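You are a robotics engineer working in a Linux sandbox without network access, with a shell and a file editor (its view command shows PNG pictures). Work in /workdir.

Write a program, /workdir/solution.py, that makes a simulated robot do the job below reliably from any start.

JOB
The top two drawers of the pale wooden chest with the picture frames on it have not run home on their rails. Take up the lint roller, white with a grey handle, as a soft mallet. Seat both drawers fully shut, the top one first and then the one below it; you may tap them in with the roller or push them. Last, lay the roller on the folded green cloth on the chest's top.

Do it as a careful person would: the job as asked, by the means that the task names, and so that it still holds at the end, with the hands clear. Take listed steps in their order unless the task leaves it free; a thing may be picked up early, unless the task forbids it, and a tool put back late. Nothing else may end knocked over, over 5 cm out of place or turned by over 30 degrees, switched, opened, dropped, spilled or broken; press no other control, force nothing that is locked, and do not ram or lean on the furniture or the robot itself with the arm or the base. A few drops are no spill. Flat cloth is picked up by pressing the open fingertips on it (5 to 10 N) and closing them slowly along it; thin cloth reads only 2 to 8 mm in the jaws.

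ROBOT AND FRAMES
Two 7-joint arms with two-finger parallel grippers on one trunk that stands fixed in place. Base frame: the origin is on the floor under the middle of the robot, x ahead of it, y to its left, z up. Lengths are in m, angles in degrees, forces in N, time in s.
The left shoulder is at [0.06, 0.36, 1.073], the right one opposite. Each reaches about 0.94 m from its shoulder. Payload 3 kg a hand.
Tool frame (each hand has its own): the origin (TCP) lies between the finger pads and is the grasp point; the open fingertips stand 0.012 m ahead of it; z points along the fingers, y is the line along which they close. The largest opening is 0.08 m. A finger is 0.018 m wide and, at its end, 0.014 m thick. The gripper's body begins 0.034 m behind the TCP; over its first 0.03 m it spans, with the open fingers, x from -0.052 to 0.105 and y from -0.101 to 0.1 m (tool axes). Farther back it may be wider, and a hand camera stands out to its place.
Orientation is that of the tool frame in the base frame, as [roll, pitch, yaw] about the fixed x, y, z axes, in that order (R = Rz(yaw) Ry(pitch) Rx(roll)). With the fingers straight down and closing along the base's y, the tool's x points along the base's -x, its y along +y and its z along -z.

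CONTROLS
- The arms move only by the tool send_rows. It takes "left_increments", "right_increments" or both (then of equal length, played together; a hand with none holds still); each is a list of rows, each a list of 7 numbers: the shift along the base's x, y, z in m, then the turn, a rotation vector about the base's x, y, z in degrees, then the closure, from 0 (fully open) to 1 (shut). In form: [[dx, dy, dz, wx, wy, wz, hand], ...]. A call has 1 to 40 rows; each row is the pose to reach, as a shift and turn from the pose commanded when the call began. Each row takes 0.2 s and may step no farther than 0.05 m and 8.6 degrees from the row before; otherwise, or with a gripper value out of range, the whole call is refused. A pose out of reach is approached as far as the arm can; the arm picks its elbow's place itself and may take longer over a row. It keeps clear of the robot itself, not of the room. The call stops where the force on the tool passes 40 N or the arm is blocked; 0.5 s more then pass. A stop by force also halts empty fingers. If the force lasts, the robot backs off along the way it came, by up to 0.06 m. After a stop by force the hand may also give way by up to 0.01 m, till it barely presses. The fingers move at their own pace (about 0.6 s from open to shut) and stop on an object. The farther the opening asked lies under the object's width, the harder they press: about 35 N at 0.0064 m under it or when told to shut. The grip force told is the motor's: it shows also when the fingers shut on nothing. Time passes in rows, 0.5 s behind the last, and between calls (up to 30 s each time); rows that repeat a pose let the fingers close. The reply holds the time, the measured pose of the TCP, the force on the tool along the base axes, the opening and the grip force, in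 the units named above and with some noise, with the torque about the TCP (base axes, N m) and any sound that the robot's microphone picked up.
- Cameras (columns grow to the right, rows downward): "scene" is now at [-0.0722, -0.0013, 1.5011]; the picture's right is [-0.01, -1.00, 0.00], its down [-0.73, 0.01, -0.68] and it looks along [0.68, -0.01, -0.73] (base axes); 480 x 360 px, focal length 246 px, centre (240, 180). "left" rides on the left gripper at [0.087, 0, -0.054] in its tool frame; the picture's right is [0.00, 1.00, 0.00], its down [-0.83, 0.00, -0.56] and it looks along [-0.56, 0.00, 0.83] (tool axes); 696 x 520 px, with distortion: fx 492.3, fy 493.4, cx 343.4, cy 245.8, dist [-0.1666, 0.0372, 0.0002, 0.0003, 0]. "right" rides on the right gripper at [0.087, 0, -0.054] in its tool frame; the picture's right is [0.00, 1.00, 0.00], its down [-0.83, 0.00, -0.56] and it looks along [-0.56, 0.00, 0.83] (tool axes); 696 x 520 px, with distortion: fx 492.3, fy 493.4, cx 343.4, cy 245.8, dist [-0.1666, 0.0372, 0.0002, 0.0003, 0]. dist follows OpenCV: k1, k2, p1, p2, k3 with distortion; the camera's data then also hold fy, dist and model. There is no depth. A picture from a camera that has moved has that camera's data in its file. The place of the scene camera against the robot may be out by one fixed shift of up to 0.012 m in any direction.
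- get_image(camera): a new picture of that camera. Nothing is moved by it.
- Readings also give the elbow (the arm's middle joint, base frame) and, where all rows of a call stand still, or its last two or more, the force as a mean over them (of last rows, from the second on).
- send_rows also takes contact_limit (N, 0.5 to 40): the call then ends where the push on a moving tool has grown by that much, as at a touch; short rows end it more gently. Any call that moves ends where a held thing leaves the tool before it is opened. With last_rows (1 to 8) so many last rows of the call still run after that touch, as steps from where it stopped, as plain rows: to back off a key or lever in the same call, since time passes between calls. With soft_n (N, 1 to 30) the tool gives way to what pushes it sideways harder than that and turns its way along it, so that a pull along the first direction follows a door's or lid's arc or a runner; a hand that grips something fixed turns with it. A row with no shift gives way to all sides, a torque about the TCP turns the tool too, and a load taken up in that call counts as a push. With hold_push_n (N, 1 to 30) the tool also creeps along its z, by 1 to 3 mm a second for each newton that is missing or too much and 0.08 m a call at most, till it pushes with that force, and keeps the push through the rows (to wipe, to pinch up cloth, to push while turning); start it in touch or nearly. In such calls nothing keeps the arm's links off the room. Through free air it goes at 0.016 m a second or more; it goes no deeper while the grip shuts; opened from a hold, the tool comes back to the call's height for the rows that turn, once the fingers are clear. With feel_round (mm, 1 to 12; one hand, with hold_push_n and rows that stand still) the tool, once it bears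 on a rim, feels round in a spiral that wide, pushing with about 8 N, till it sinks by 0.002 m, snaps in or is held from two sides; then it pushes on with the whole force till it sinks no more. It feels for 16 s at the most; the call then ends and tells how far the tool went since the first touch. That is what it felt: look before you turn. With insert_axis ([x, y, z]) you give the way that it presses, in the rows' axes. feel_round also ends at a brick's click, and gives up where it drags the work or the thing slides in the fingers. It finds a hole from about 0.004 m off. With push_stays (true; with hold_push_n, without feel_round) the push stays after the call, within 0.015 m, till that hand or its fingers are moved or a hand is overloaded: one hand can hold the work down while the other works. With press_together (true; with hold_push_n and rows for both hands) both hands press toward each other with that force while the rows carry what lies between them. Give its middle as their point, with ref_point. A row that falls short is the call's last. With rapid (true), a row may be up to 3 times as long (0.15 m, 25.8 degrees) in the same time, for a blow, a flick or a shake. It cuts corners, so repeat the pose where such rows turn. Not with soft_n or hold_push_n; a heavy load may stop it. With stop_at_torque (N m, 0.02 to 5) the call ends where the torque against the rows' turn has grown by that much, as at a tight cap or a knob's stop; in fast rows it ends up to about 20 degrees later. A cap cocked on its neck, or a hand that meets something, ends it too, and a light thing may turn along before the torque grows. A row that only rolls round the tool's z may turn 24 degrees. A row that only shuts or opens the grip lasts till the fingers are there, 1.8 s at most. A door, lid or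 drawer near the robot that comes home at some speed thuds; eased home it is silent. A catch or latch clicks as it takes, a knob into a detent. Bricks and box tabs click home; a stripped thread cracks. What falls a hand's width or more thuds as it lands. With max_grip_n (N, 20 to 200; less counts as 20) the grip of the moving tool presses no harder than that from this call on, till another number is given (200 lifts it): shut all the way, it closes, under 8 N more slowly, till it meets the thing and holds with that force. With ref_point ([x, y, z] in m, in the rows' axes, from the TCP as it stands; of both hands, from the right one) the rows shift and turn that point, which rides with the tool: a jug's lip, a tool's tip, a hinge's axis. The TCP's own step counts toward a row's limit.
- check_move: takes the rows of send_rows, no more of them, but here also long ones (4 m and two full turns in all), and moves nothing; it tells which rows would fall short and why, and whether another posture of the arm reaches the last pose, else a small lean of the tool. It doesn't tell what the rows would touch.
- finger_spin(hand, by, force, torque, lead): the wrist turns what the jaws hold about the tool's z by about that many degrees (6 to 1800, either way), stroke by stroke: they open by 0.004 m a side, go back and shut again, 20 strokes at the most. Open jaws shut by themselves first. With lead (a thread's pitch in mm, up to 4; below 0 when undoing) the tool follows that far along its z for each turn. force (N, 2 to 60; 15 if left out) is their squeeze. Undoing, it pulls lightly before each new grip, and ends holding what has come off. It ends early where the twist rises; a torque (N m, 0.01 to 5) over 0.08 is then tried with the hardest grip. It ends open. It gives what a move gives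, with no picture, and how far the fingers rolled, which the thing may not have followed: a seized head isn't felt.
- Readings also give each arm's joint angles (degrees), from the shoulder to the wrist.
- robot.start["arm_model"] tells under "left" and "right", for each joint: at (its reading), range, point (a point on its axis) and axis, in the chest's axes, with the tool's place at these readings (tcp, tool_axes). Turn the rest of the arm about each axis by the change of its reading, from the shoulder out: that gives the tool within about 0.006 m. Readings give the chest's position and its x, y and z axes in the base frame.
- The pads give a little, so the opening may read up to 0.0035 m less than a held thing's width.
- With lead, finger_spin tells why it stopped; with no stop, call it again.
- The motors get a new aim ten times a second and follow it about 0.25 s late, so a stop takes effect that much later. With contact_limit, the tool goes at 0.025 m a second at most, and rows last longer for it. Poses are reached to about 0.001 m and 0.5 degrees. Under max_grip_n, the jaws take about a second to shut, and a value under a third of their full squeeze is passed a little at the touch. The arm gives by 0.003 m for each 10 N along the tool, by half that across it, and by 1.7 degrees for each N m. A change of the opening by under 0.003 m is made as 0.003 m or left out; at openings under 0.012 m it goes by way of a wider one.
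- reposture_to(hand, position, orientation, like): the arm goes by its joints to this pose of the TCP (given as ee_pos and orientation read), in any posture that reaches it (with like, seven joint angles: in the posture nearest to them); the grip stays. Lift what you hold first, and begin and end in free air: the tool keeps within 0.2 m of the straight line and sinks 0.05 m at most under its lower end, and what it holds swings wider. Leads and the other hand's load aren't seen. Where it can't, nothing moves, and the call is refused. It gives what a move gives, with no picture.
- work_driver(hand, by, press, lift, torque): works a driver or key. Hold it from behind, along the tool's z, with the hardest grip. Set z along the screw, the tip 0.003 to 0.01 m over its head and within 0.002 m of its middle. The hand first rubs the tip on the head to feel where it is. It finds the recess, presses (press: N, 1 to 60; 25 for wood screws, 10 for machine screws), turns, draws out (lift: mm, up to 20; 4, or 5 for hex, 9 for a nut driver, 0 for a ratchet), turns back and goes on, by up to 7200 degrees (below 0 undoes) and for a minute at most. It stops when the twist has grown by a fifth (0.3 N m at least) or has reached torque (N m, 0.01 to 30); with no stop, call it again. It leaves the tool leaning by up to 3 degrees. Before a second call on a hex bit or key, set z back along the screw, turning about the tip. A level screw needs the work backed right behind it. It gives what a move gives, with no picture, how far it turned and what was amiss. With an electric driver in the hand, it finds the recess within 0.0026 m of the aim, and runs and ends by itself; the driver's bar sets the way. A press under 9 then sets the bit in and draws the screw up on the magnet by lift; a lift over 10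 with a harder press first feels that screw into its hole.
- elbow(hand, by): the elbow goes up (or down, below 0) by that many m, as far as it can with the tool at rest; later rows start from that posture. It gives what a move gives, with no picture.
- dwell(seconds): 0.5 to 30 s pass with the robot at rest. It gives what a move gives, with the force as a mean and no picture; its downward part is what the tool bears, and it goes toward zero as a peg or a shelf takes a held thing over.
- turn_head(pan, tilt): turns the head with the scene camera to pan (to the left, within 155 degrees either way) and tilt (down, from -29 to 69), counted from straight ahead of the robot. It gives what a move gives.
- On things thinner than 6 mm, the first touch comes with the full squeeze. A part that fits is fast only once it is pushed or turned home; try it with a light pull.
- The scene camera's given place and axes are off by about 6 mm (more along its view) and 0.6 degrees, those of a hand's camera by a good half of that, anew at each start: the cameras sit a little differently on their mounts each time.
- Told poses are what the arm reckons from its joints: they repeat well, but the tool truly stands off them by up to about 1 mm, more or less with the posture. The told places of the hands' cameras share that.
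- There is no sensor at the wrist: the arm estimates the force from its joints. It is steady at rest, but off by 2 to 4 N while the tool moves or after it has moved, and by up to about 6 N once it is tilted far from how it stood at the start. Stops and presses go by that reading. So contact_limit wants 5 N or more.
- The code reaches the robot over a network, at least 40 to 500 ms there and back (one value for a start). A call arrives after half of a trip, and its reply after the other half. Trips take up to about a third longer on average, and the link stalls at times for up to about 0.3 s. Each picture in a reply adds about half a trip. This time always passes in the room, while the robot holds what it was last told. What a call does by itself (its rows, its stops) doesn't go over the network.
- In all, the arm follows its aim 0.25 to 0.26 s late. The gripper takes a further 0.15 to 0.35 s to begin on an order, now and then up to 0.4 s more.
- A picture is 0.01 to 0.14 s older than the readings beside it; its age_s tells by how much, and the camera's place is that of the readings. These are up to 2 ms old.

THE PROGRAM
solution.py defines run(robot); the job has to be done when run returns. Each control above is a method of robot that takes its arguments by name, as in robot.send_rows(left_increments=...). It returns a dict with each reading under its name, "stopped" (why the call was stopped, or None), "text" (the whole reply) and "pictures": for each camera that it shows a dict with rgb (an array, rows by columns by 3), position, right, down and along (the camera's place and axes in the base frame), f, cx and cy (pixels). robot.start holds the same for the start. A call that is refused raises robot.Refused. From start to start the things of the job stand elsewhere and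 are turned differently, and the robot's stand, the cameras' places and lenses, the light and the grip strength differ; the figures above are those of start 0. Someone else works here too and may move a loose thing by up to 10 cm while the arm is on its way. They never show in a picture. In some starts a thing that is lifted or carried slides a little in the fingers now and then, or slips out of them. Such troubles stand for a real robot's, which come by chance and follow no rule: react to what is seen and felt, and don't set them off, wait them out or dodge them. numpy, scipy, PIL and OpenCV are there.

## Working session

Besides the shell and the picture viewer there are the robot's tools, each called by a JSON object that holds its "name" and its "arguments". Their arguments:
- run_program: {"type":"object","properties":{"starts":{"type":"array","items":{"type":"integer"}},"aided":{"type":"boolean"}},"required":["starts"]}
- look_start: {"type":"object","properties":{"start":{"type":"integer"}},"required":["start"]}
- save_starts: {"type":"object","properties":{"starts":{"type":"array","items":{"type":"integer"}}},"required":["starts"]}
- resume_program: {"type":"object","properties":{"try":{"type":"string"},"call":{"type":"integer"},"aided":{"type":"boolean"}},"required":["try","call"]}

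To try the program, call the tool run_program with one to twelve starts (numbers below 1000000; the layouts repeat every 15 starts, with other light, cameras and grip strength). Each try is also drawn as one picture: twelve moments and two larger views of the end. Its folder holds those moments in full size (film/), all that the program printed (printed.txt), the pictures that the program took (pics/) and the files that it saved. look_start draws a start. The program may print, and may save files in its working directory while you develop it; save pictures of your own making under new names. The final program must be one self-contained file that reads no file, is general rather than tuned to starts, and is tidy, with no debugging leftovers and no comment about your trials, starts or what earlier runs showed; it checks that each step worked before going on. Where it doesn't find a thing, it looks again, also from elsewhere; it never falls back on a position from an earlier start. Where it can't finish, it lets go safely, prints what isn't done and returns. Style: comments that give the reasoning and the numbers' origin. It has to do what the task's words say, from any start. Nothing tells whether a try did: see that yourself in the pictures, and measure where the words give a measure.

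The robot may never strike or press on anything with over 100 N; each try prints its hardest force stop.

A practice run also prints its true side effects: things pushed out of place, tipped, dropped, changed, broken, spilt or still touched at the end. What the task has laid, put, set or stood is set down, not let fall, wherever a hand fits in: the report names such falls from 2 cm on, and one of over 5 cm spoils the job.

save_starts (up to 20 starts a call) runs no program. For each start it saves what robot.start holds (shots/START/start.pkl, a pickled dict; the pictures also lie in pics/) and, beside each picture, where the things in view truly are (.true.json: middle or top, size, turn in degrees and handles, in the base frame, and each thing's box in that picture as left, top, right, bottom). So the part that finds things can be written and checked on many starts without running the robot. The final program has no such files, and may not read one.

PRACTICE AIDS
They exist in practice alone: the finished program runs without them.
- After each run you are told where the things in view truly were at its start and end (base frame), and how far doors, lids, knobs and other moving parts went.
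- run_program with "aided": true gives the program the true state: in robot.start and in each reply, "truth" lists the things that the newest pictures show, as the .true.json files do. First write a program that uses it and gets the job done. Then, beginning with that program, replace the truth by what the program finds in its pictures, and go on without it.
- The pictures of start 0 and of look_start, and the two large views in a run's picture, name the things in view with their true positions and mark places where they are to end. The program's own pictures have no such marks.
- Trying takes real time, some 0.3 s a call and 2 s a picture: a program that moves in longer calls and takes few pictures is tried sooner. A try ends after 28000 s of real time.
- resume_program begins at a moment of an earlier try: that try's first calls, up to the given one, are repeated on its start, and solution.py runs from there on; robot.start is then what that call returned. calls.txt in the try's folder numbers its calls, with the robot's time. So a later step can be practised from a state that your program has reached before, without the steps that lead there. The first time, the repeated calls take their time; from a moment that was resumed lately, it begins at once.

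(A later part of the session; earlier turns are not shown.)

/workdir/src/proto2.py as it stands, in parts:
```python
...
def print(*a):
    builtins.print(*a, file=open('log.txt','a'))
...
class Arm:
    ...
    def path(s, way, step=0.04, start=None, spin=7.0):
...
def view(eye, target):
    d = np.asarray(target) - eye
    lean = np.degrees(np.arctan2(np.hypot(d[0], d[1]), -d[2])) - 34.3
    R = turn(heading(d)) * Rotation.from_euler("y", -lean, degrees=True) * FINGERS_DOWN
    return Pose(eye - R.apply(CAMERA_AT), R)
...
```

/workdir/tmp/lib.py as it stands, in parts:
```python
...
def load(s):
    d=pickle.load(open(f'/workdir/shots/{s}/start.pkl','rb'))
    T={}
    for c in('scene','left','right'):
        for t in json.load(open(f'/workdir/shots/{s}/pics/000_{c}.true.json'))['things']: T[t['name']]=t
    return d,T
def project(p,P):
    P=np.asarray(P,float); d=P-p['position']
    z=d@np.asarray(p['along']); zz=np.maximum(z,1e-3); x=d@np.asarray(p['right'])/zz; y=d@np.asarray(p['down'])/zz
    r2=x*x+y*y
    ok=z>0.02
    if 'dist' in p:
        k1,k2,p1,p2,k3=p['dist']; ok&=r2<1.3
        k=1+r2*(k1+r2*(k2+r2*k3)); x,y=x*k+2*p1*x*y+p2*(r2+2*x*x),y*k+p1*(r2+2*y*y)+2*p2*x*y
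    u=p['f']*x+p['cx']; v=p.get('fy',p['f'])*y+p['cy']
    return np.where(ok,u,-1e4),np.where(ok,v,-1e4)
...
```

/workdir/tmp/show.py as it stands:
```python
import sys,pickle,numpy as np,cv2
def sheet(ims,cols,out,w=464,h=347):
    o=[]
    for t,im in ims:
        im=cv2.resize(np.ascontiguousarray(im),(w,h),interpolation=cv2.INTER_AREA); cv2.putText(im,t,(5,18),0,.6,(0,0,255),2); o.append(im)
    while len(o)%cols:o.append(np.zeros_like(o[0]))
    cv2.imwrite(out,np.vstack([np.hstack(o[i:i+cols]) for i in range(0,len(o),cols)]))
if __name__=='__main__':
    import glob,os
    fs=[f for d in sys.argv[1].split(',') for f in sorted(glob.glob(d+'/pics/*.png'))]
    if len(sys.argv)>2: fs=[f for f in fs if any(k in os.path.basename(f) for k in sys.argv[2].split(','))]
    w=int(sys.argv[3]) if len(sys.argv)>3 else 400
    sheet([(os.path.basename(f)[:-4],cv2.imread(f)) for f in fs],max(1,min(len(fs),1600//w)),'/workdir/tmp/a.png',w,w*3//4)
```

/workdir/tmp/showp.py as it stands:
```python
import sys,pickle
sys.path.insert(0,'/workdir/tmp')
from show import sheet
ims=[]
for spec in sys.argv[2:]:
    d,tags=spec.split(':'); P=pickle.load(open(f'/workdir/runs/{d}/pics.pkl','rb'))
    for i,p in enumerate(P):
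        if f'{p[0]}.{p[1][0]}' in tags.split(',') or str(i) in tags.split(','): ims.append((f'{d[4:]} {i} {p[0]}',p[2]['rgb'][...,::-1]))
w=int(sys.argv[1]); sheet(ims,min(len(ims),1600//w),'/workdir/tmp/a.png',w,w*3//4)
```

{"name": "run_program", "arguments": {"starts": [16,17,18,19,20,21,23,24,25,26,27,29], "aided": true}}

```text
start 16: the program ran to its end; ended at 85 s after 55 calls; force stops 1, the hardest at 42 N; side effects: none; picture: runs/005_start16/film.png
truly, at the start (base frame, m): lint roller middle [0.658, -0.008, 1.046], turned 45.0 degrees; top chest drawer middle [0.833, 0.089, 0.944], slid to 0.05 (shut 0.0, open 0.36); fourth chest drawer middle [0.829, 0.093, 0.784], slid to 0.05 (shut 0.0, open 0.36); folded cleaning cloth middle [0.745, -0.138, 1.03], turned -30.0 degrees; photo frame middle [0.861, 0.061, 1.109], turned -93.0 degrees; photo frame middle [0.995, 0.251, 1.109], turned -83.0 degrees; colouring pencil middle [0.803, 0.152, 0.931], turned -136.0 degrees; colouring pencil middle [0.824, 0.165, 0.931], turned -134.0 degrees; colouring pencil middle [0.759, 0.098, 0.931], turned -135.0 degrees; colouring pencil middle [0.78, 0.111, 0.931], turned -135.0 degrees
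truly, at the end (base frame, m): lint roller middle [0.721, -0.148, 1.066], turned 15.0 degrees; top chest drawer middle [0.868, 0.054, 0.944], slid to -0.0 (shut 0.0, open 0.36); fourth chest drawer middle [0.864, 0.058, 0.784], slid to -0.0 (shut 0.0, open 0.36); folded cleaning cloth middle [0.745, -0.138, 1.03], turned -30.0 degrees; photo frame middle [0.861, 0.061, 1.109], turned -93.0 degrees
truly, parts that move: top chest drawer slides from 0 (shut) to 360 (open) mm: 50 at the start, -0 to 50 on the way, -0 at the end; fourth chest drawer slides from 0 (shut) to 360 (open) mm: 50 at the start, -0 to 50 on the way, -0 at the end; window handle turns from 0 (shut) to 90 (open) degrees: 0 at the start, 0 to 0 on the way, 0 at the end; third chest drawer slides from 0 (shut) to 360 (open) mm: 0 at the start, 0 to 0 on the way, 0 at the end

start 17: the program ran to its end; ended at 94 s after 69 calls; force stops 1, the hardest at 42 N; side effects: none; picture: runs/005_start17/film.png
truly, at the start (base frame, m): lint roller middle [0.622, -0.196, 1.046], turned 153.0 degrees; top chest drawer middle [0.762, 0.018, 0.944], slid to 0.05 (shut 0.0, open 0.36); fourth chest drawer middle [0.758, 0.023, 0.784], slid to 0.05 (shut 0.0, open 0.36); folded cleaning cloth middle [0.837, -0.337, 1.03], turned 64.0 degrees; colouring pencil middle [0.732, 0.082, 0.931], turned -136.0 degrees; colouring pencil middle [0.753, 0.094, 0.931], turned -134.0 degrees; colouring pencil middle [0.688, 0.028, 0.931], turned -135.0 degrees; colouring pencil middle [0.709, 0.04, 0.931], turned -135.0 degrees; colouring pencil middle [0.728, 0.05, 0.931], turned -134.0 degrees; colouring pencil middle [0.675, 0.009, 0.931], turned -136.0 degrees; colouring pencil middle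 [0.779, 0.1, 0.931], turned -134.0 degrees; colouring pencil middle [0.803, 0.137, 0.931], turned -134.0 degrees; colouring pencil middle [0.817, 0.153, 0.931], turned -136.0 degrees; colouring pencil middle [0.801, 0.111, 0.931], turned -134.0 degrees; colouring pencil middle [0.828, 0.172, 0.931], turned -136.0 degrees; photo frame middle [0.838, -0.058, 1.109], turned -93.0 degrees
truly, at the end (base frame, m): lint roller middle [0.811, -0.345, 1.066], turned 14.0 degrees; top chest drawer middle [0.798, -0.017, 0.944], slid to -0.0 (shut 0.0, open 0.36); fourth chest drawer middle [0.793, -0.013, 0.784], slid to -0.0 (shut 0.0, open 0.36); folded cleaning cloth middle [0.837, -0.337, 1.03], turned 64.0 degrees; window handle middle [0.71, -0.54, 1.5], turned to 0.0 degrees (shut 0.0, open 90.0); photo frame middle [0.838, -0.058, 1.109], turned -93.0 degrees
truly, parts that move: top chest drawer slides from 0 (shut) to 360 (open) mm: 50 at the start, -0 to 50 on the way, -0 at the end; fourth chest drawer slides from 0 (shut) to 360 (open) mm: 50 at the start, -0 to 50 on the way, -0 at the end; window handle turns from 0 (shut) to 90 (open) degrees: 0 at the start, 0 to 0 on the way, 0 at the end; third chest drawer slides from 0 (shut) to 360 (open) mm: 0 at the start, 0 to 0 on the way, 0 at the end

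start 18: the program ran to its end; ended at 75 s after 55 calls; force stops 0; side effects: none; picture: runs/005_start18/film.png
truly, at the start (base frame, m): lint roller middle [0.576, 0.004, 1.046], turned 45.0 degrees; top chest drawer middle [0.762, 0.089, 0.944], slid to 0.05 (shut 0.0, open 0.36); fourth chest drawer middle [0.758, 0.093, 0.784], slid to 0.05 (shut 0.0, open 0.36); folded cleaning cloth middle [0.785, -0.205, 1.03], turned -24.0 degrees; photo frame middle [0.778, 0.073, 1.109], turned -93.0 degrees; colouring pencil middle [0.675, 0.08, 0.931], turned -136.0 degrees
truly, at the end (base frame, m): lint roller middle [0.76, -0.209, 1.066], turned 0.0 degrees; top chest drawer middle [0.798, 0.054, 0.944], slid to -0.0 (shut 0.0, open 0.36); fourth chest drawer middle [0.793, 0.058, 0.784], slid to -0.0 (shut 0.0, open 0.36); folded cleaning cloth middle [0.785, -0.205, 1.03], turned -24.0 degrees; window handle middle [0.71, -0.47, 1.5], turned to 0.0 degrees (shut 0.0, open 90.0); photo frame middle [0.778, 0.073, 1.109], turned -93.0 degrees
truly, parts that move: top chest drawer slides from 0 (shut) to 360 (open) mm: 50 at the start, -0 to 50 on the way, -0 at the end; fourth chest drawer slides from 0 (shut) to 360 (open) mm: 50 at the start, -0 to 50 on the way, -0 at the end; window handle turns from 0 (shut) to 90 (open) degrees: 0 at the start, 0 to 0 on the way, 0 at the end; third chest drawer slides from 0 (shut) to 360 (open) mm: 0 at the start, 0 to 0 on the way, 0 at the end

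start 19: the program ran to its end; ended at 65 s after 55 calls; force stops 2, the hardest at 42 N; side effects: none; picture: runs/005_start19/film.png
truly, at the start (base frame, m): lint roller middle [0.623, -0.04, 1.046], turned -9.0 degrees; top chest drawer middle [0.762, 0.089, 0.944], slid to 0.05 (shut 0.0, open 0.36); fourth chest drawer middle [0.758, 0.093, 0.784], slid to 0.05 (shut 0.0, open 0.36); folded cleaning cloth middle [0.849, -0.235, 1.03], turned -121.0 degrees; photo frame middle [0.914, 0.261, 1.109], turned -83.0 degrees; window handle middle [0.71, -0.47, 1.5], turned to 0.0 degrees (shut 0.0, open 90.0); photo frame middle [0.779, 0.072, 1.109], turned -93.0 degrees
truly, at the end (base frame, m): lint roller middle [0.824, -0.245, 1.066], turned 15.0 degrees; top chest drawer middle [0.798, 0.054, 0.944], slid to -0.0 (shut 0.0, open 0.36); fourth chest drawer middle [0.793, 0.058, 0.784], slid to -0.0 (shut 0.0, open 0.36); folded cleaning cloth middle [0.849, -0.235, 1.03], turned -121.0 degrees; photo frame middle [0.779, 0.072, 1.109], turned -93.0 degrees
truly, parts that move: top chest drawer slides from 0 (shut) to 360 (open) mm: 50 at the start, -0 to 50 on the way, -0 at the end; fourth chest drawer slides from 0 (shut) to 360 (open) mm: 50 at the start, -0 to 50 on the way, -0 at the end; window handle turns from 0 (shut) to 90 (open) degrees: 0 at the start, 0 to 0 on the way, 0 at the end; third chest drawer slides from 0 (shut) to 360 (open) mm: 0 at the start, 0 to 0 on the way, 0 at the end

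start 20: the program ran to its end; ended at 84 s after 62 calls; force stops 1, the hardest at 40 N; side effects: none; picture: runs/005_start20/film.png
truly, at the start (base frame, m): lint roller middle [0.571, 0.009, 1.046], turned 45.0 degrees; top chest drawer middle [0.762, 0.089, 0.944], slid to 0.05 (shut 0.0, open 0.36); fourth chest drawer middle [0.758, 0.094, 0.784], slid to 0.05 (shut 0.0, open 0.36); folded cleaning cloth middle [0.81, -0.21, 1.03], turned -138.0 degrees; photo frame middle [0.774, 0.078, 1.109], turned -93.0 degrees; photo frame middle [0.908, 0.267, 1.109], turned -83.0 degrees; colouring pencil middle [0.732, 0.153, 0.931], turned -136.0 degrees; colouring pencil middle [0.688, 0.099, 0.931], turned -135.0 degrees; colouring pencil middle [0.709, 0.111, 0.931], turned -135.0 degrees; colouring pencil middle [0.675, 0.08, 0.931], turned -136.0 degrees; colouring pencil middle [0.753, 0.165, 0.931], turned -134.0 degrees; colouring pencil middle [0.728, 0.121, 0.931], turned -134.0 degrees; colouring pencil middle [0.779, 0.171, 0.931], turned -134.0 degrees; colouring pencil middle [0.803, 0.209, 0.931], turned -134.0 degrees; colouring pencil middle [0.801, 0.182, 0.931], turned -134.0 degrees; colouring pencil middle [0.817, 0.224, 0.931], turned -136.0 degrees
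truly, at the end (base frame, m): lint roller middle [0.788, -0.209, 1.066], turned 0.0 degrees; top chest drawer middle [0.798, 0.054, 0.944], slid to -0.0 (shut 0.0, open 0.36); fourth chest drawer middle [0.793, 0.058, 0.784], slid to -0.0 (shut 0.0, open 0.36); folded cleaning cloth middle [0.81, -0.21, 1.03], turned -138.0 degrees; window handle middle [0.71, -0.469, 1.5], turned to 0.0 degrees (shut 0.0, open 90.0); photo frame middle [0.774, 0.078, 1.109], turned -93.0 degrees
truly, parts that move: top chest drawer slides from 0 (shut) to 360 (open) mm: 50 at the start, -0 to 50 on the way, -0 at the end; fourth chest drawer slides from 0 (shut) to 360 (open) mm: 50 at the start, -0 to 50 on the way, -0 at the end; window handle turns from 0 (shut) to 90 (open) degrees: 0 at the start, 0 to 0 on the way, 0 at the end; third chest drawer slides from 0 (shut) to 360 (open) mm: 0 at the start, 0 to 0 on the way, 0 at the end

start 21: the program ran to its end; ended at 95 s after 66 calls; force stops 1, the hardest at 44 N; side effects: none; picture: runs/005_start21/film.png
truly, at the start (base frame, m): lint roller middle [0.667, -0.052, 1.046], turned -100.0 degrees; top chest drawer middle [0.833, 0.089, 0.944], slid to 0.05 (shut 0.0, open 0.36); fourth chest drawer middle [0.829, 0.093, 0.784], slid to 0.05 (shut 0.0, open 0.36); folded cleaning cloth middle [0.87, -0.233, 1.03], turned -147.0 degrees; window handle middle [0.781, -0.47, 1.5], turned to 0.0 degrees (shut 0.0, open 90.0)
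truly, at the end (base frame, m): lint roller middle [0.771, -0.077, 1.046], turned -111.0 degrees; top chest drawer middle [0.868, 0.054, 0.944], slid to -0.0 (shut 0.0, open 0.36); fourth chest drawer middle [0.864, 0.058, 0.784], slid to -0.0 (shut 0.0, open 0.36); folded cleaning cloth middle [0.87, -0.233, 1.03], turned -147.0 degrees; photo frame middle [0.907, 0.015, 1.109], turned -93.0 degrees
truly, parts that move: top chest drawer slides from 0 (shut) to 360 (open) mm: 50 at the start, -0 to 50 on the way, -0 at the end; fourth chest drawer slides from 0 (shut) to 360 (open) mm: 50 at the start, -0 to 50 on the way, -0 at the end; window handle turns from 0 (shut) to 90 (open) degrees: 0 at the start, 0 to 0 on the way, 0 at the end; third chest drawer slides from 0 (shut) to 360 (open) mm: 0 at the start, 0 to 0 on the way, 0 at the end

start 23: the program ran to its end; ended at 75 s after 60 calls; force stops 0; side effects: none; picture: runs/005_start23/film.png
truly, at the start (base frame, m): lint roller middle [0.66, -0.112, 1.046], turned -143.0 degrees; top chest drawer middle [0.833, 0.018, 0.944], slid to 0.05 (shut 0.0, open 0.36); fourth chest drawer middle [0.829, 0.023, 0.784], slid to 0.05 (shut 0.0, open 0.36); folded cleaning cloth middle [0.8, -0.255, 1.03], turned 123.0 degrees
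truly, at the end (base frame, m): lint roller middle [0.776, -0.251, 1.066], turned -15.0 degrees; top chest drawer middle [0.868, -0.017, 0.944], slid to -0.0 (shut 0.0, open 0.36); fourth chest drawer middle [0.864, -0.013, 0.784], slid to -0.0 (shut 0.0, open 0.36); folded cleaning cloth middle [0.8, -0.255, 1.03], turned 123.0 degrees; photo frame middle [0.919, -0.068, 1.109], turned -93.0 degrees
truly, parts that move: top chest drawer slides from 0 (shut) to 360 (open) mm: 50 at the start, -0 to 50 on the way, -0 at the end; fourth chest drawer slides from 0 (shut) to 360 (open) mm: 50 at the start, -0 to 50 on the way, -0 at the end; third chest drawer slides from 0 (shut) to 360 (open) mm: 0 at the start, 0 to 0 on the way, 0 at the end; window handle turns from 0 (shut) to 90 (open) degrees: 0 at the start, 0 to 0 on the way, 0 at the end

start 24: the program ran to its end; ended at 73 s after 55 calls; force stops 2, the hardest at 40 N; side effects: none; picture: runs/005_start24/film.png
truly, at the start (base frame, m): lint roller middle [0.583, -0.053, 1.046], turned 45.0 degrees; top chest drawer middle [0.762, 0.089, 0.944], slid to 0.05 (shut 0.0, open 0.36); fourth chest drawer middle [0.758, 0.093, 0.784], slid to 0.05 (shut 0.0, open 0.36); folded cleaning cloth middle [0.735, -0.205, 1.03], turned -138.0 degrees; photo frame middle [0.786, 0.016, 1.109], turned -93.0 degrees; colouring pencil middle [0.675, 0.08, 0.931], turned -136.0 degrees; colouring pencil middle [0.688, 0.098, 0.931], turned -135.0 degrees; photo frame middle [0.92, 0.206, 1.109], turned -83.0 degrees
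truly, at the end (base frame, m): lint roller middle [0.741, -0.069, 1.046], turned -20.0 degrees; top chest drawer middle [0.778, 0.074, 0.944], slid to 0.0282 (shut 0.0, open 0.36); fourth chest drawer middle [0.793, 0.058, 0.784], slid to -0.0 (shut 0.0, open 0.36); folded cleaning cloth middle [0.735, -0.205, 1.03], turned -138.0 degrees; photo frame middle [0.786, 0.022, 1.109], turned -95.0 degrees
truly, parts that move: top chest drawer slides from 0 (shut) to 360 (open) mm: 50 at the start, 28.2 to 50 on the way, 28.2 at the end; fourth chest drawer slides from 0 (shut) to 360 (open) mm: 50 at the start, -0 to 50 on the way, -0 at the end

start 25: the program ran to its end; ended at 79 s after 55 calls; force stops 1, the hardest at 43 N; side effects: none; picture: runs/005_start25/film.png
truly, at the start (base frame, m): lint roller middle [0.652, -0.072, 1.046], turned 45.0 degrees; top chest drawer middle [0.833, 0.018, 0.944], slid to 0.05 (shut 0.0, open 0.36); fourth chest drawer middle [0.829, 0.023, 0.784], slid to 0.05 (shut 0.0, open 0.36); folded cleaning cloth middle [0.765, -0.231, 1.03], turned -29.0 degrees; photo frame middle [0.854, -0.003, 1.109], turned -93.0 degrees
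truly, at the end (base frame, m): lint roller middle [0.744, -0.239, 1.066], turned 15.0 degrees; top chest drawer middle [0.868, -0.017, 0.944], slid to -0.0 (shut 0.0, open 0.36); fourth chest drawer middle [0.864, -0.013, 0.784], slid to -0.0 (shut 0.0, open 0.36); folded cleaning cloth middle [0.765, -0.231, 1.03], turned -29.0 degrees; photo frame middle [0.854, -0.003, 1.109], turned -93.0 degrees
truly, parts that move: top chest drawer slides from 0 (shut) to 360 (open) mm: 50 at the start, -0 to 50 on the way, -0 at the end; fourth chest drawer slides from 0 (shut) to 360 (open) mm: 50 at the start, -0 to 50 on the way, -0 at the end; third chest drawer slides from 0 (shut) to 360 (open) mm: 0 at the start, 0 to 0 on the way, 0 at the end; window handle turns from 0 (shut) to 90 (open) degrees: 0 at the start, 0 to 0 on the way, 0 at the end

start 26: the program ran to its end; ended at 93 s after 56 calls; force stops 1, the hardest at 44 N; side effects: none; picture: runs/005_start26/film.png
truly, at the start (base frame, m): lint roller middle [0.657, -0.063, 1.046], turned 56.0 degrees; top chest drawer middle [0.762, 0.018, 0.944], slid to 0.05 (shut 0.0, open 0.36); fourth chest drawer middle [0.758, 0.023, 0.784], slid to 0.05 (shut 0.0, open 0.36); folded cleaning cloth middle [0.78, -0.257, 1.03], turned -45.0 degrees; photo frame middle [0.848, -0.067, 1.109], turned -93.0 degrees
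truly, at the end (base frame, m): lint roller middle [0.756, -0.261, 1.066], turned 0.0 degrees; top chest drawer middle [0.798, -0.017, 0.944], slid to -0.0 (shut 0.0, open 0.36); fourth chest drawer middle [0.793, -0.013, 0.784], slid to -0.0 (shut 0.0, open 0.36); folded cleaning cloth middle [0.78, -0.257, 1.03], turned -45.0 degrees; window handle middle [0.71, -0.54, 1.5], turned to 0.0 degrees (shut 0.0, open 90.0); photo frame middle [0.848, -0.067, 1.109], turned -93.0 degrees
truly, parts that move: top chest drawer slides from 0 (shut) to 360 (open) mm: 50 at the start, -0 to 50 on the way, -0 at the end; fourth chest drawer slides from 0 (shut) to 360 (open) mm: 50 at the start, -0 to 50 on the way, -0 at the end; window handle turns from 0 (shut) to 90 (open) degrees: 0 at the start, 0 to 0 on the way, 0 at the end; third chest drawer slides from 0 (shut) to 360 (open) mm: 0 at the start, 0 to 0 on the way, 0 at the end

start 27: the program ran to its end; ended at 116 s after 69 calls; force stops 1, the hardest at 43 N; side effects: none; picture: runs/005_start27/film.png
truly, at the start (base frame, m): lint roller middle [0.629, -0.088, 1.046], turned 146.0 degrees; top chest drawer middle [0.762, 0.018, 0.944], slid to 0.05 (shut 0.0, open 0.36); fourth chest drawer middle [0.758, 0.023, 0.784], slid to 0.05 (shut 0.0, open 0.36); folded cleaning cloth middle [0.819, -0.337, 1.03], turned 57.0 degrees; photo frame middle [0.849, -0.069, 1.109], turned -93.0 degrees
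truly, at the end (base frame, m): lint roller middle [0.796, -0.34, 1.066], turned 13.0 degrees; top chest drawer middle [0.798, -0.017, 0.944], slid to -0.0 (shut 0.0, open 0.36); fourth chest drawer middle [0.793, -0.013, 0.784], slid to -0.0 (shut 0.0, open 0.36); folded cleaning cloth middle [0.819, -0.337, 1.03], turned 57.0 degrees; photo frame middle [0.849, -0.069, 1.109], turned -93.0 degrees
truly, parts that move: top chest drawer slides from 0 (shut) to 360 (open) mm: 50 at the start, -0 to 50 on the way, -0 at the end; fourth chest drawer slides from 0 (shut) to 360 (open) mm: 50 at the start, -0 to 50 on the way, -0 at the end; third chest drawer slides from 0 (shut) to 360 (open) mm: 0 at the start, 0 to 0 on the way, 0 at the end

start 29: the program ran to its end; ended at 82 s after 55 calls; force stops 0; side effects: none; picture: runs/005_start29/film.png
truly, at the start (base frame, m): lint roller middle [0.63, -0.1, 1.046], turned -167.0 degrees; top chest drawer middle [0.798, 0.054, 0.944], slid to 0.05 (shut 0.0, open 0.36); fourth chest drawer middle [0.793, 0.058, 0.784], slid to 0.05 (shut 0.0, open 0.36); folded cleaning cloth middle [0.849, -0.298, 1.03], turned -91.0 degrees; photo frame middle [0.88, -0.029, 1.109], turned -93.0 degrees
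truly, at the end (base frame, m): lint roller middle [0.827, -0.3, 1.066], turned 16.0 degrees; top chest drawer middle [0.833, 0.018, 0.944], slid to -0.0 (shut 0.0, open 0.36); fourth chest drawer middle [0.829, 0.023, 0.784], slid to -0.0 (shut 0.0, open 0.36); folded cleaning cloth middle [0.849, -0.298, 1.03], turned -91.0 degrees; photo frame middle [0.88, -0.029, 1.109], turned -93.0 degrees
truly, parts that move: top chest drawer slides from 0 (shut) to 360 (open) mm: 50 at the start, -0 to 50 on the way, -0 at the end; fourth chest drawer slides from 0 (shut) to 360 (open) mm: 50 at the start, -0 to 50 on the way, -0 at the end; third chest drawer slides from 0 (shut) to 360 (open) mm: 0 at the start, 0 to 0 on the way, 0 at the end
```

```bash
cd /workdir; f(){ sed 's/cloth \[.*//; s/stopped in row/STOP/; s/(right hand)//; s/ q \[[^]]*\]//; s/the force on the tool//; s/err \[[^]]*\]//; s/{}//; s/  */ /g' $1 | cut -c1-130; }; f runs/005_start24/log.txt | tail -n +8; echo; f runs/005_start21/log.txt | tail -n 18; grep -l -E "LOST|MOVED" runs/005*/log.txt; grep -E "LOST|MOVED|left the|check" runs/005*/log.txt | cut -c1-200
```

```text
 near roller [0.583, -0.053, 1.046] 45.0 0 in hand [-0.024 -0. 0.09 ] drawers 0.05 0.05 
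down t 10.2 F [-0.3, -0.2, -0.4] gap 0.0801 0.0 
 down roller [0.583, -0.053, 1.046] 45.0 0 in hand [-0.023 0. -0.001] drawers 0.05 0.05 
grip t 13.2 F [0.0, -0.5, -0.6] gap 0.0242 34.8 
 shut roller [0.584, -0.053, 1.046] 45.0 0 in hand [-0.024 -0. -0.001] drawers 0.05 0.05 
lift t 15.3 F [0.3, 1.6, -2.3] gap 0.024 35.5 
 lift roller [0.584, -0.054, 1.119] 44.0 13 in hand [-0.023 -0.002 0.007] drawers 0.05 0.05 
out t 17.7 F [-0.5, 0.0, -1.8] gap 0.024 34.6 
 out roller [0.481, 0.091, 1.119] 44.0 13 in hand [-0.023 -0.002 0.007] drawers 0.05 0.05 
turn t 22.6 F [-0.3, -0.3, -2.6] gap 0.024 35.2 
 turn roller [0.46, 0.22, 1.118] -47.0 14 in hand [-0.023 -0.001 0.007] drawers 0.05 0.05 
pre t 25.0 F [0.4, -0.5, -0.7] gap 0.024 35.6 
 pre roller [0.459, 0.22, 0.944] -47.0 14 in hand [-0.024 -0.001 0.008] drawers 0.05 0.05 
p0.008 t 29.6 F [-2.4, 0.5, 1.4] gap 0.024 34.9 STOP 17 : changed by as much as was asked; the 
ease t 30.5 F [-25.0, 17.9, 9.1] gap 0.0233 34.9 
home t 34.0 F [0.1, 0.8, -0.5] gap 0.0231 34.9 STOP 12 : passed its limit at 40 N (the readin 
 n 0.0272
 home roller [0.493, 0.186, 0.949] -45.0 19 in hand [-0.018 -0. 0.008] drawers 0.0282 0.0418 
back t 35.8 F [0.5, -0.1, -0.6] gap 0.0231 35.1 
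pre t 37.8 F [-1.4, -0.4, -0.7] gap 0.0231 35.0 
 pre roller [0.457, 0.224, 0.826] -46.0 18 in hand [-0.018 -0.001 0.01 ] drawers 0.0282 0.0418 
p0.008 t 42.5 F [-12.6, 11.7, 0.3] gap 0.0231 34.7 
ease t 43.5 F [-13.9, 10.1, 2.7] gap 0.0231 34.8 
home t 51.1 F [-2.6, 2.6, -0.9] gap 0.0233 35.1 STOP 33 : passed its limit at 40 N (the readin 
 n -0.0015
 home roller [0.514, 0.167, 0.828] -46.0 19 in hand [-0.018 -0. 0.008] drawers 0.0282 -0.0 
back t 52.9 F [-1.2, -0.8, -1.0] gap 0.0233 34.9 
up t 56.0 F [0.0, -0.2, -2.6] gap 0.0231 35.0 
 up roller [0.484, 0.197, 1.121] -45.0 20 in hand [-0.018 -0. 0.009] drawers 0.0282 -0.0 
place 1.49 0.038 345 10 0
turn2 t 59.6 F [0.8, 0.3, -1.5] gap 0.0231 34.7 
 turn2 roller [0.481, 0.043, 1.119] -12.0 23 in hand [-0.017 -0.001 0.011] drawers 0.0282 -0.0 
overcl t 63.2 F [-0.1, -1.2, -1.3] gap 0.0231 35.1 
 overcl roller [0.71, -0.196, 1.106] -11.0 23 in hand [-0.017 -0.001 0.011] drawers 0.0282 -0.0 
set t 65.9 F [0.2, -0.9, -1.5] gap 0.0231 35.3 STOP 6 : changed by as much as was asked; the 
 z 0.0464
 set roller [0.71, -0.196, 1.103] -11.0 21 in hand [-0.017 -0.001 0.01 ] drawers 0.0282 -0.0 
grip t 68.5 F [-0.3, -1.2, -1.1] gap 0.0482 0.1 
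clear t 69.4 F [0.0, -1.0, -1.1] gap 0.0482 0.1 
survey t 72.1 F [0.9, 1.0, 0.2] gap 0.0801 0.0 
 end roller [0.741, -0.069, 1.046] -20.0 108 in hand [-0.224 0.018 0.317] drawers 0.0282 -0.0 

home t 66.3 F [-16.0, 14.9, 0.1] gap 0.0235 33.2 
 n -0.0041
 home roller [0.584, 0.167, 0.828] -44.0 18 in hand [0.016 0.001 0.005] drawers -0.0 -0.0 
back t 67.7 F [0.3, -2.6, -1.3] gap 0.0235 33.1 
up t 70.7 F [0.5, -1.8, -1.1] gap 0.0235 32.9 
 up roller [0.553, 0.199, 1.123] -44.0 17 in hand [ 0.016 -0. 0.004] drawers -0.0 -0.0 
place 5.29 0.021 345 10 14
turn2 t 74.7 F [-0.1, -0.3, -1.9] gap 0.0235 32.8 
 turn2 roller [0.679, -0.115, 1.248] -106.0 15 in hand [ 0.016 -0. 0.005] drawers -0.0 -0.0 
overcl t 76.9 F [-1.2, -1.9, -3.4] gap 0.0235 33.0 
 overcl roller [0.77, -0.076, 1.128] -107.0 15 in hand [ 0.017 -0. 0.005] drawers -0.0 -0.0 
set t 87.8 F [-1.5, -2.3, 1.0] gap 0.0233 33.5 STOP 5 : changed by as much as was asked; the 
 z 0.005599999999999827
 set roller [0.77, -0.077, 1.046] -111.0 3 in hand [0.017 0. 0.002] drawers -0.0 -0.0 
grip t 90.5 F [-1.4, -2.1, 0.3] gap 0.0483 0.1 
clear t 92.1 F [0.0, -1.2, -1.3] gap 0.0483 0.0 
survey t 94.8 F [-0.8, -0.2, -0.6] gap 0.08 0.1 
 end roller [0.771, -0.077, 1.046] -111.0 0 in hand [-0.182 0.028 0.317] drawers -0.0 -0.0 
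runs/005_start17/log.txt
runs/005_start20/log.txt
runs/005_start21/log.txt
runs/005_start27/log.txt
runs/005_start17/log.txt:lift     t 14.6 err [-0.     0.    -0.002] F [-0.7, -0.2, -0.1] gap 0.0 23.6 q [  15    8    0  101    0   71 -138] stopped in row 5 (right hand): the held thing left the tool
runs/005_start17/log.txt:LOST
runs/005_start20/log.txt:MOVED
runs/005_start21/log.txt:MOVED late
runs/005_start23/log.txt:   check: right hand would fall short: row 4, 5, 6 (row 4: joint 7 at its end (1 is at the shoulder); short by 0.0 m and 5.0 degrees; another posture of the arm reaches the la
runs/005_start23/log.txt:   check: right hand would fall short: row 4, 5, 6 (row 4: joint 7 at its end (1 is at the shoulder); short by 0.0 m and 5.0 degrees; another posture of the arm reaches the la
runs/005_start23/log.txt:   check: right hand would fall short: row 4, 5, 6 (row 4: joint 7 at its end (1 is at the shoulder); short by 0.0 m and 5.0 degrees; another posture of the arm reaches the la
runs/005_start23/log.txt:   check: right hand would fall short: row 4, 5, 6 (row 4: joint 7 at its end (1 is at the shoulder); short by 0.001 m and 10.0 degrees; another posture of the arm reaches the
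runs/005_start23/log.txt:   check: right hand would fall short: row 5, 6 (row 5: joint 7 at its end (1 is at the shoulder); short by 0.153 m and 2.0 degrees; another posture of the arm reaches the las
runs/005_start27/log.txt:lift     t 20.3 err [ 0.    -0.001  0.   ] F [4.0, -0.7, -1.9] gap 0.0 34.4 q [  22   15    2   90   -1   74 -122] stopped in row 4 (right hand): the held thing left the tool;
runs/005_start27/log.txt:LOST
```

```bash
cd /workdir; grep -E "^(up|turn2|overcl|set|grasp|place|turn)" runs/005_start21/log.txt | cut -c1-150; grep -H -E "^(grasp|place)" runs/005*/log.txt | cut -c10-; python3 tmp/showp.py 320 005_start24:shut.r,lift.r,pre.r,up.r,overcl.r 005_start21:shut.r,pre.r,up.r 005_start27:turn.r,up.r,overcl.r 005_start19:up.r,turn2.r
```

```text
grasp 1.5 0.084 180 0 0
grasp 5.29 0.021 180 12 -10
turn     t 32.4 err [ 0.    -0.001  0.001] F [-0.5, -0.8, -2.3] gap 0.0239 33.7 q [ 38  44  24  48  -7  89 -79]  {}
up       t 70.7 err [-0.001  0.    -0.   ] F [0.5, -1.8, -1.1] gap 0.0235 32.9 q [ 34  43  26  50  -8  89 -82]  {}
place 5.29 0.021 345 10 14
turn2    t 74.7 err [ 0.001 -0.001 -0.   ] F [-0.1, -0.3, -1.9] gap 0.0235 32.8 q [ 12  12  13  80  -4  72 -46]  {}
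overcl   t 76.9 err [-0.001  0.001  0.   ] F [-1.2, -1.9, -3.4] gap 0.0235 33.0 q [ 15  33  12  67  -8  65 -44]  {}
set      t 87.8 err [ 0.001 -0.     0.018] F [-1.5, -2.3, 1.0] gap 0.0233 33.5 q [ 14  35  11  77  -9  54 -43] stopped in row 5 (right hand): the forc
start16/log.txt:grasp 0.0 0.106 0 0 0
start16/log.txt:place 0.0 0.048 15 0 0
start17/log.txt:grasp 0.0 0.075 0 0 0
start17/log.txt:grasp 0.0 0.069 0 0 0
start17/log.txt:place 7.87 0.011 15 -10 7
start18/log.txt:grasp 0.0 0.105 0 0 0
start18/log.txt:place 0.3 0.043 0 0 0
start19/log.txt:grasp 0.0 0.079 0 0 0
start19/log.txt:place 5.97 0.018 15 0 7
start20/log.txt:grasp 0.0 0.106 0 0 0
start20/log.txt:grasp 0.0 0.078 0 0 0
start20/log.txt:place 0.54 0.043 0 0 0
start21/log.txt:grasp 1.5 0.084 180 0 0
start21/log.txt:grasp 5.29 0.021 180 12 -10
start21/log.txt:place 5.29 0.021 345 10 14
start23/log.txt:grasp 1.5 0.111 180 0 0
start23/log.txt:place 0.26 0.061 345 0 0
start24/log.txt:grasp 0.0 0.106 0 0 0
start24/log.txt:place 1.49 0.038 345 10 0
start25/log.txt:grasp 0.0 0.105 0 0 0
start25/log.txt:place 0.01 0.047 15 0 0
start26/log.txt:grasp 0.0 0.055 0 0 0
start26/log.txt:place 1.51 0.032 0 0 0
start27/log.txt:grasp 0.0 0.052 0 0 0
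start27/log.txt:grasp 0.0 0.088 0 0 0
start27/log.txt:place 5.03 0.021 15 -10 0
start29/log.txt:grasp 0.0 0.067 0 0 0
start29/log.txt:place 4.62 0.03 15 -10 7
```

View /workdir/tmp/a.png

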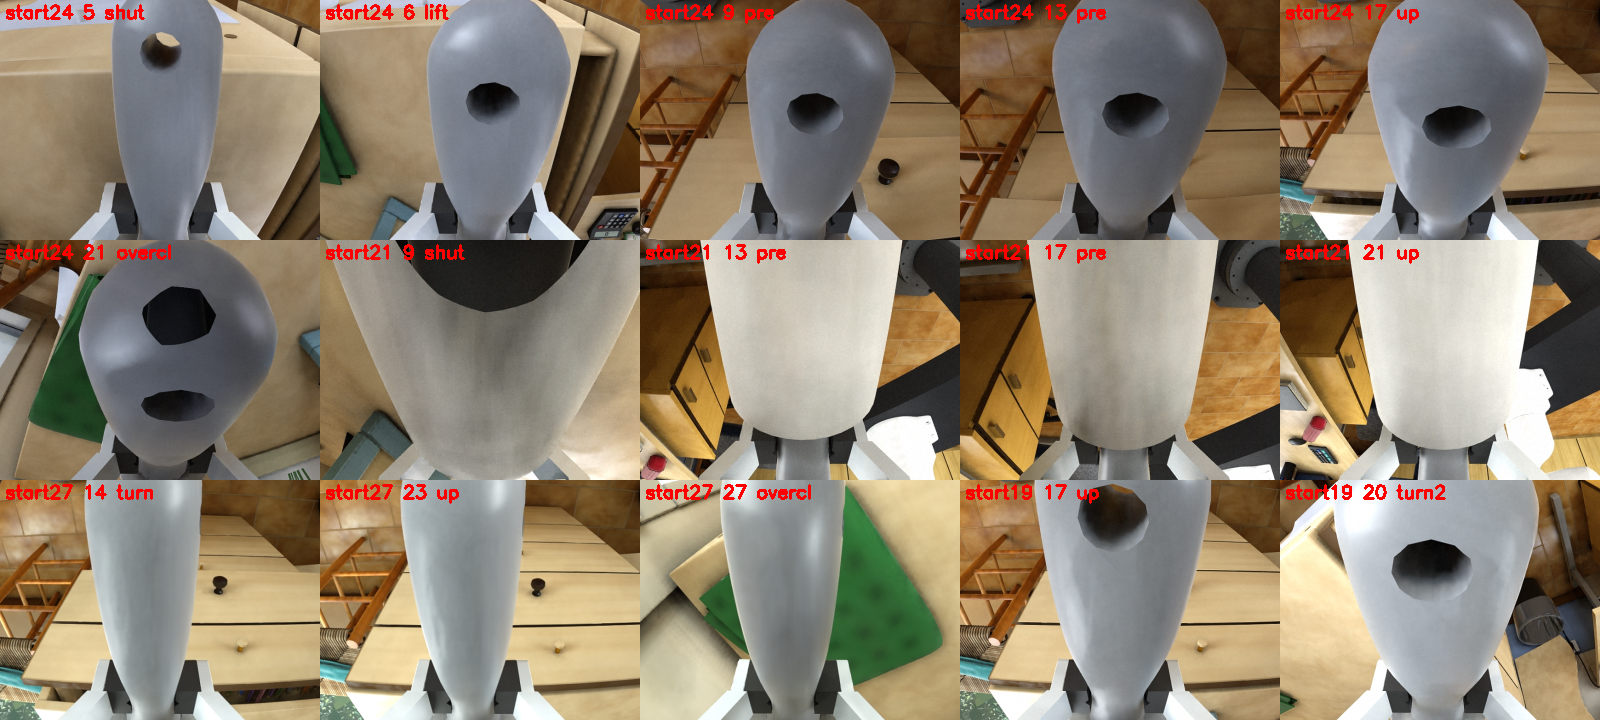

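```bash
cd /workdir/src; cat > p0.py <<'E'
"""Shut the chest's top two drawers with the lint roller, then lay it on the green cloth.

The arm nearer to the cloth takes the roller by the waist of its handle and pushes each
drawer home with the end of the roller's head. The other arm only holds its camera where
it sees the drawer fronts. Everything is found anew in the pictures by fitting models of
the things; only their sizes are known beforehand.

Units are m, degrees and N. The chest's frame has its origin on the floor under the middle
of the top's front edge, x along that edge, y out of the front and z up. The roller's frame
has its origin in the roller's middle and x toward its head.
"""
import itertools
from functools import cached_property
from typing import NamedTuple

import cv2
import numpy as np
from scipy.ndimage import map_coordinates
from scipy.optimize import minimize
from scipy.spatial.transform import Rotation

UP = np.array([0.0, 0.0, 1.0])

# Sizes of the things, measured in hand camera pictures projected onto their faces.
TOP = 1.02                              # height of the chest's top
HALF_WIDTH, DEPTH = 0.30, 0.49          # of the top; the wall stands right behind it
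FACE = 0.017                            # a shut drawer's face stands this far before the top
DRAWERS = {"top": (0.899, 1.012), "second": (0.713, 0.895)}   # a front's lower and upper edge
LOWER_GAPS = (0.52, 0.325)              # heights of the gaps between the other drawers
HEAD_RADIUS, HEAD_FROM, HALF_LENGTH = 0.0255, 0.009, 0.1085   # the roller
WAIST = -0.023                          # the handle's thinnest place: a grip there stays put
CLOTH_SIDE, CLOTH_TOP = 0.155, TOP + 0.021


# --------------------------------------------------------------------------- geometry

def turn(yaw):
    return Rotation.from_euler("z", yaw, degrees=True)


def heading(v):
    return np.degrees(np.arctan2(v[1], v[0]))


def wrap(angle):
    return (angle + 180.0) % 360.0 - 180.0


def unit(v):
    return v / np.linalg.norm(v, axis=-1, keepdims=True)


class Spot(NamedTuple):
    """Where a level thing stands: its frame's origin on the floor and its turn."""
    x: float
    y: float
    yaw: float

    def at(self, points):
        return turn(self.yaw).apply(points) + [self.x, self.y, 0.0]

    def local(self, points):
        return turn(-self.yaw).apply(np.asarray(points) - [self.x, self.y, 0.0])


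class Pose(NamedTuple):
    p: np.ndarray
    R: Rotation

    def at(self, points):
        return self.R.apply(points) + self.p

    def moved(self, shift):
        return Pose(self.p + shift, self.R)

    def times(self, other):
        return Pose(self.at(other.p), self.R * other.R)

    def inverse(self):
        return Pose(-self.R.inv().apply(self.p), self.R.inv())


def climb(score, start, steps):
    """The local best of score near start; steps are the first strides in each parameter."""
    start, steps = np.array(start, float), np.array(steps, float)
    simplex = np.vstack([np.zeros(len(start)), np.eye(len(start))])
    best = minimize(lambda k: -score(start + k * steps), simplex[0], method="Nelder-Mead",
                    options={"initial_simplex": simplex, "xatol": 0.03, "fatol": 1e-3})
    return start + best.x * steps, -best.fun


E
cat > p1.py <<'E'
# --------------------------------------------------------------------------- pictures

class Picture:
    """A camera's picture, with maps of it that can be read at points in the room."""

    def __init__(self, data):
        self.data = data
        self.eye = np.array(data["position"], float)
        self.axes = np.array([data["right"], data["down"], data["along"]], float)
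        # In logarithms, shade and colour cast become offsets; the 10 damps noise in the dark.
        self.log = np.log(cv2.GaussianBlur(np.float32(data["rgb"]), (0, 0), 0.8) + 10.0)

    def project(self, points):
        """Columns and rows of the points; NaN for those out of the picture."""
        d = self.data
        x, y, z = np.moveaxis((points - self.eye) @ self.axes.T, -1, 0)
        x, y = x / np.maximum(z, 1e-3), y / np.maximum(z, 1e-3)
        r2 = np.minimum(x * x + y * y, 3.0)     # far outside, the lens model would fold back
        k1, k2, _, _, k3 = d.get("dist", np.zeros(5))   # the tangential part is under 0.5 px
        bend = 1.0 + r2 * (k1 + r2 * (k2 + r2 * k3))
        col, row = d["f"] * bend * x + d["cx"], d.get("fy", d["f"]) * bend * y + d["cy"]
        rows, cols = self.log.shape[:2]
        seen = (z > 0.005) & (col > 1) & (col < cols - 2) & (row > 1) & (row < rows - 2)
        return np.where(seen, col, np.nan), np.where(seen, row, np.nan)

    def read(self, image, points):
        """Values of a map of this picture at the points; NaN for those out of view."""
        col, row = self.project(points)
        values = map_coordinates(image, np.nan_to_num([row, col]), order=1)
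        return np.where(np.isnan(col), np.nan, values)

    @cached_property
    def light(self):
        return self.log.mean(axis=2)

    @cached_property
    def warmth(self):
        """Red over blue: about 0.5 on the wood, 0 on white and grey, below 0 on blue."""
        return self.log[..., 0] - self.log[..., 2]

    @cached_property
    def green(self):
        """Green over both others: above 0.4 on the cloth, below 0.1 on wood and on teal."""
        return self.log[..., 1] - self.log[..., ::2].max(axis=2)

    @cached_property
    def edges(self):
        return edge_field(self.light, 0.02)


def edge_field(light, faint):
    """Edges as complex numbers: twice their normal's angle, and a strength from 0 to 1.

    Doubling the angle makes both sides of an edge or a thin line agree, while grain and
    clutter average out. A slope of `faint` a pixel counts half.
    """
    slope = np.nan_to_num(np.gradient(light, axis=1) + 1j * np.gradient(light, axis=0))
    field = slope ** 2 / (np.abs(slope) ** 2 + faint ** 2)
    return sum(k * cv2.GaussianBlur(part, (0, 0), 1.0)
               for k, part in ((1, field.real), (1j, field.imag)))


def plane(xs, ys, z):
    """Points of a level grid, rows along ys and columns along xs."""
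    return np.stack(np.broadcast_arrays(xs[None, :], ys[:, None], z), axis=-1)


# --------------------------------------------------------------------------- the chest

def along(lines, step=0.025):
    """Points on the lines, and the line's direction at each."""
    points, directions = [], []
    for a, b in np.array(lines, float):
        count = max(2, round(np.linalg.norm(b - a) / step))
        points += [a + (b - a) * (i + 0.5) / count for i in range(count)]
        directions += [unit(b - a)] * count
    return np.array(points), np.array(directions)


def across(y, z):
    return (-HALF_WIDTH, y, z), (HALF_WIDTH, y, z)


def uprights(y, low, high):
    return [((x, y, low), (x, y, high)) for x in (-HALF_WIDTH, HALF_WIDTH)]


CARCASS = along([across(0, TOP), across(-DEPTH, TOP), *(across(FACE, z) for z in LOWER_GAPS),
                 *(((x, 0, TOP), (x, -DEPTH, TOP)) for x in (-HALF_WIDTH, HALF_WIDTH)),
                 *uprights(FACE, 0.1, 0.6)])
FRONTS = {name: along([across(FACE, low), across(FACE, high), *uprights(FACE, low, high)])
          for name, (low, high) in DRAWERS.items()}
TRAVEL = np.arange(0.0, 0.12, 0.005)    # how far out a drawer is looked for


def edge_match(pictures, spot, model, out=0.0):
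    """The summed strength of the pictures' edges that lie along the model's."""
    points = spot.at(model[0] + [0.0, out, 0.0])
    ahead = points + 0.002 * turn(spot.yaw).apply(model[1])
    total = 0.0
    for picture in pictures:
        (col, row), (col2, row2) = picture.project(points), picture.project(ahead)
        normal = np.exp(2j * np.arctan2(col2 - col, row - row2))
        total += np.nansum((picture.read(picture.edges, points) * normal.conj()).real)
    return total


def chest_guesses(pictures, count=8):
    """The best places for the chest in a search of all turns and of all places in reach.

    Each level edge of the model is compared with the pictures as projected onto its own
    height, so moving the chest only shifts these maps against each other.
    """
    cell, rim = 0.008, 80               # 80 cells hold the chest at any turn
    xs, ys = np.arange(-0.5, 1.85, cell), np.arange(-1.6, 1.6, cell)
    fronts = [np.vstack(part) for part in zip(*FRONTS.values())]
    fields = {}
    for z in {z for points, directions in (CARCASS, fronts)
              for z in points[directions[:, 2] == 0, 2]}:
        fields[z] = np.complex64(sum(edge_field(p.read(p.light, plane(xs, ys, z)), 0.04)
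                                     for p in pictures))

    def match(model, yaw):
        total = np.zeros((len(ys) - 2 * rim, len(xs) - 2 * rim), np.float32)
        for point, direction in zip(*(turn(yaw).apply(part) for part in model)):
            if abs(direction[2]) < 0.5:
                col, row = rim + np.rint(point[:2] / cell).astype(int)
                field = fields[min(fields, key=lambda z: abs(z - point[2]))]
                window = field[row:row + total.shape[0], col:col + total.shape[1]]
                total -= (window * np.complex64(direction[0] - 1j * direction[1]) ** 2).real
        return total

    peaks = []
    for yaw in np.arange(0.0, 360.0, 2.0):
        shifts = np.rint(np.outer(TRAVEL[::2], turn(yaw).apply([0, 1, 0])[1::-1]) / cell)
        front = match(fronts, yaw)
        total = match(CARCASS, yaw) + np.max(
            [np.roll(front, -shift.astype(int), axis=(0, 1)) for shift in shifts], axis=0)
        for _ in range(3):
            row, col = np.unravel_index(total.argmax(), total.shape)
            peaks.append((total[row, col], Spot(xs[rim + col], ys[rim + row], yaw)))
            cv2.circle(total, (int(col), int(row)), 3, -1e3, -1)
    return [spot for _, spot in sorted(peaks, reverse=True)[:count]]


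def fit_chest(pictures, guess):
    """The chest's place, how far each drawer is out, and how well the edges match."""
    def score(k):
        spot = Spot(*k[:3])
        return edge_match(pictures, spot, CARCASS) + sum(
            edge_match(pictures, spot, front, out) for front, out in zip(FRONTS.values(), k[3:]))

    outs = [max(TRAVEL, key=lambda out: edge_match(pictures, guess, front, out))
            for front in FRONTS.values()]
    best, match = climb(score, [*guess, *outs], [0.005, 0.005, 1.0, 0.004, 0.004])
    return Spot(*best[:3]), dict(zip(FRONTS, best[3:])), match
E
cat > ../tmp/t_chest.py <<'E'
import sys,time; sys.path.insert(0,'/workdir/tmp')
from lib import load
exec(open('/workdir/src/p0.py').read()+open('/workdir/src/p1.py').read())
def truechest(T):
    t=T['top chest drawer']; n=unit(np.array(t['axis'])); o=np.array(t['handles'][0])-n*(t['now']+.031); return Spot(o[0],o[1],heading(n)-90)
def one(s):
    d,T=load(s); tc=truechest(T); P=[Picture(p) for p in d['pictures'].values()]
    t0=time.time(); G=chest_guesses(P); t1=time.time(); F=sorted([fit_chest(P,g) for g in G],key=lambda f:-f[2])
    e=lambda g:(*np.round(tc.local([g.x,g.y,0])[:2]*1000).astype(int).tolist(),round(float(wrap(g.yaw-tc.yaw)),1))
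    far=[f for f in F if np.hypot(*e(f[0])[:2])>15]
    return f'{s} {t1-t0:.1f} {time.time()-t1:.1f} g0 {e(G[0])} fit {e(F[0][0])} {np.round(list(F[0][1].values()),4)} {F[0][2]:.0f} | next {(e(far[0][0]),round(far[0][2])) if far else None}'
if __name__=='__main__':
    from multiprocessing import Pool
    for r in Pool(2).imap(one,range(*map(int,sys.argv[1:]))): print(r)
E
OMP_NUM_THREADS=1 python3 ../tmp/t_chest.py 0 20
```

```text
0 1.9 2.7 g0 (6, 3, -1.0) fit (3, 0, -0.2) [0.0472 0.0478] 333 | next ((22, 0, -0.0), 325)
1 2.0 2.5 g0 (-4, 3, 1.0) fit (-1, 0, 0.5) [0.0511 0.0501] 395 | next ((-21, 6, 0.5), 339)
2 1.9 3.1 g0 (11, -3, -1.0) fit (4, -1, -0.2) [0.0518 0.0518] 359 | next ((32, -10, 0.4), 328)
3 1.9 2.7 g0 (86, 117, 179.0) fit (8, -26, -0.4) [0.0771 0.0755] 292 | next ((8, -26, -0.4), 292)
4 1.8 2.9 g0 (12, -2, -1.0) fit (7, -6, -0.1) [0.0491 0.0503] 364 | next ((14, 52, -0.3), 352)
5 1.9 2.4 g0 (6, 15, -1.0) fit (1, 7, 0.4) [0.0482 0.049 ] 262 | next ((42, -6, 0.4), 215)
6 1.9 2.2 g0 (13, -2, -1.0) fit (10, 0, 0.2) [0.0508 0.0524] 324 | next ((-259, -523, 105.2), 213)
7 1.8 3.3 g0 (1, 9, 1.0) fit (0, 0, -0.4) [0.0495 0.05  ] 334 | next ((24, 3, 0.2), 300)
8 1.9 2.4 g0 (0, -4, -1.0) fit (2, 3, -0.4) [0.0337 0.0315] 330 | next ((-29, 3, -0.0), 306)
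9 1.8 3.0 g0 (1, -24, -1.0) fit (-4, -20, -0.2) [0.0701 0.0684] 356 | next ((-4, -20, -0.2), 356)
10 1.9 2.8 g0 (6, -10, -1.0) fit (0, 5, 0.3) [0.0493 0.0505] 345 | next ((28, -14, 0.2), 325)
11 1.7 2.6 g0 (-1, 8, 1.0) fit (-1, 4, 0.4) [0.0487 0.0494] 396 | next ((-12, 15, 0.1), 361)
12 1.9 3.7 g0 (16, 3, -1.0) fit (11, 6, 0.3) [0.0482 0.0485] 333 | next ((18, 5, 0.2), 325)
13 1.7 3.3 g0 (16, 0, 0.0) fit (3, 0, -0.4) [0.0517 0.0476] 333 | next ((17, -1, 0.3), 322)
14 1.9 2.7 g0 (6, -3, -1.0) fit (7, -8, -0.4) [0.0513 0.0519] 310 | next ((32, -8, -0.2), 266)
15 1.8 2.9 g0 (6, 3, -1.0) fit (4, 3, -0.1) [0.0488 0.0504] 330 | next ((31, 3, -0.2), 258)
16 1.9 2.9 g0 (7, 3, -1.0) fit (3, -3, -0.3) [0.048  0.0421] 341 | next ((24, -3, 0.2), 310)
17 1.8 3.9 g0 (-1, 8, -1.0) fit (-2, 5, -0.1) [0.0491 0.0504] 358 | next ((-2, -38, -0.3), 294)
18 1.9 2.8 g0 (-5, -7, -1.0) fit (-7, -1, -0.1) [0.0343 0.0425] 315 | next ((3, 53, 0.1), 299)
19 1.9 2.4 g0 (6, -7, -1.0) fit (11, -11, 0.0) [0.0538 0.0569] 371 | next ((11, -11, 0.0), 371)
```

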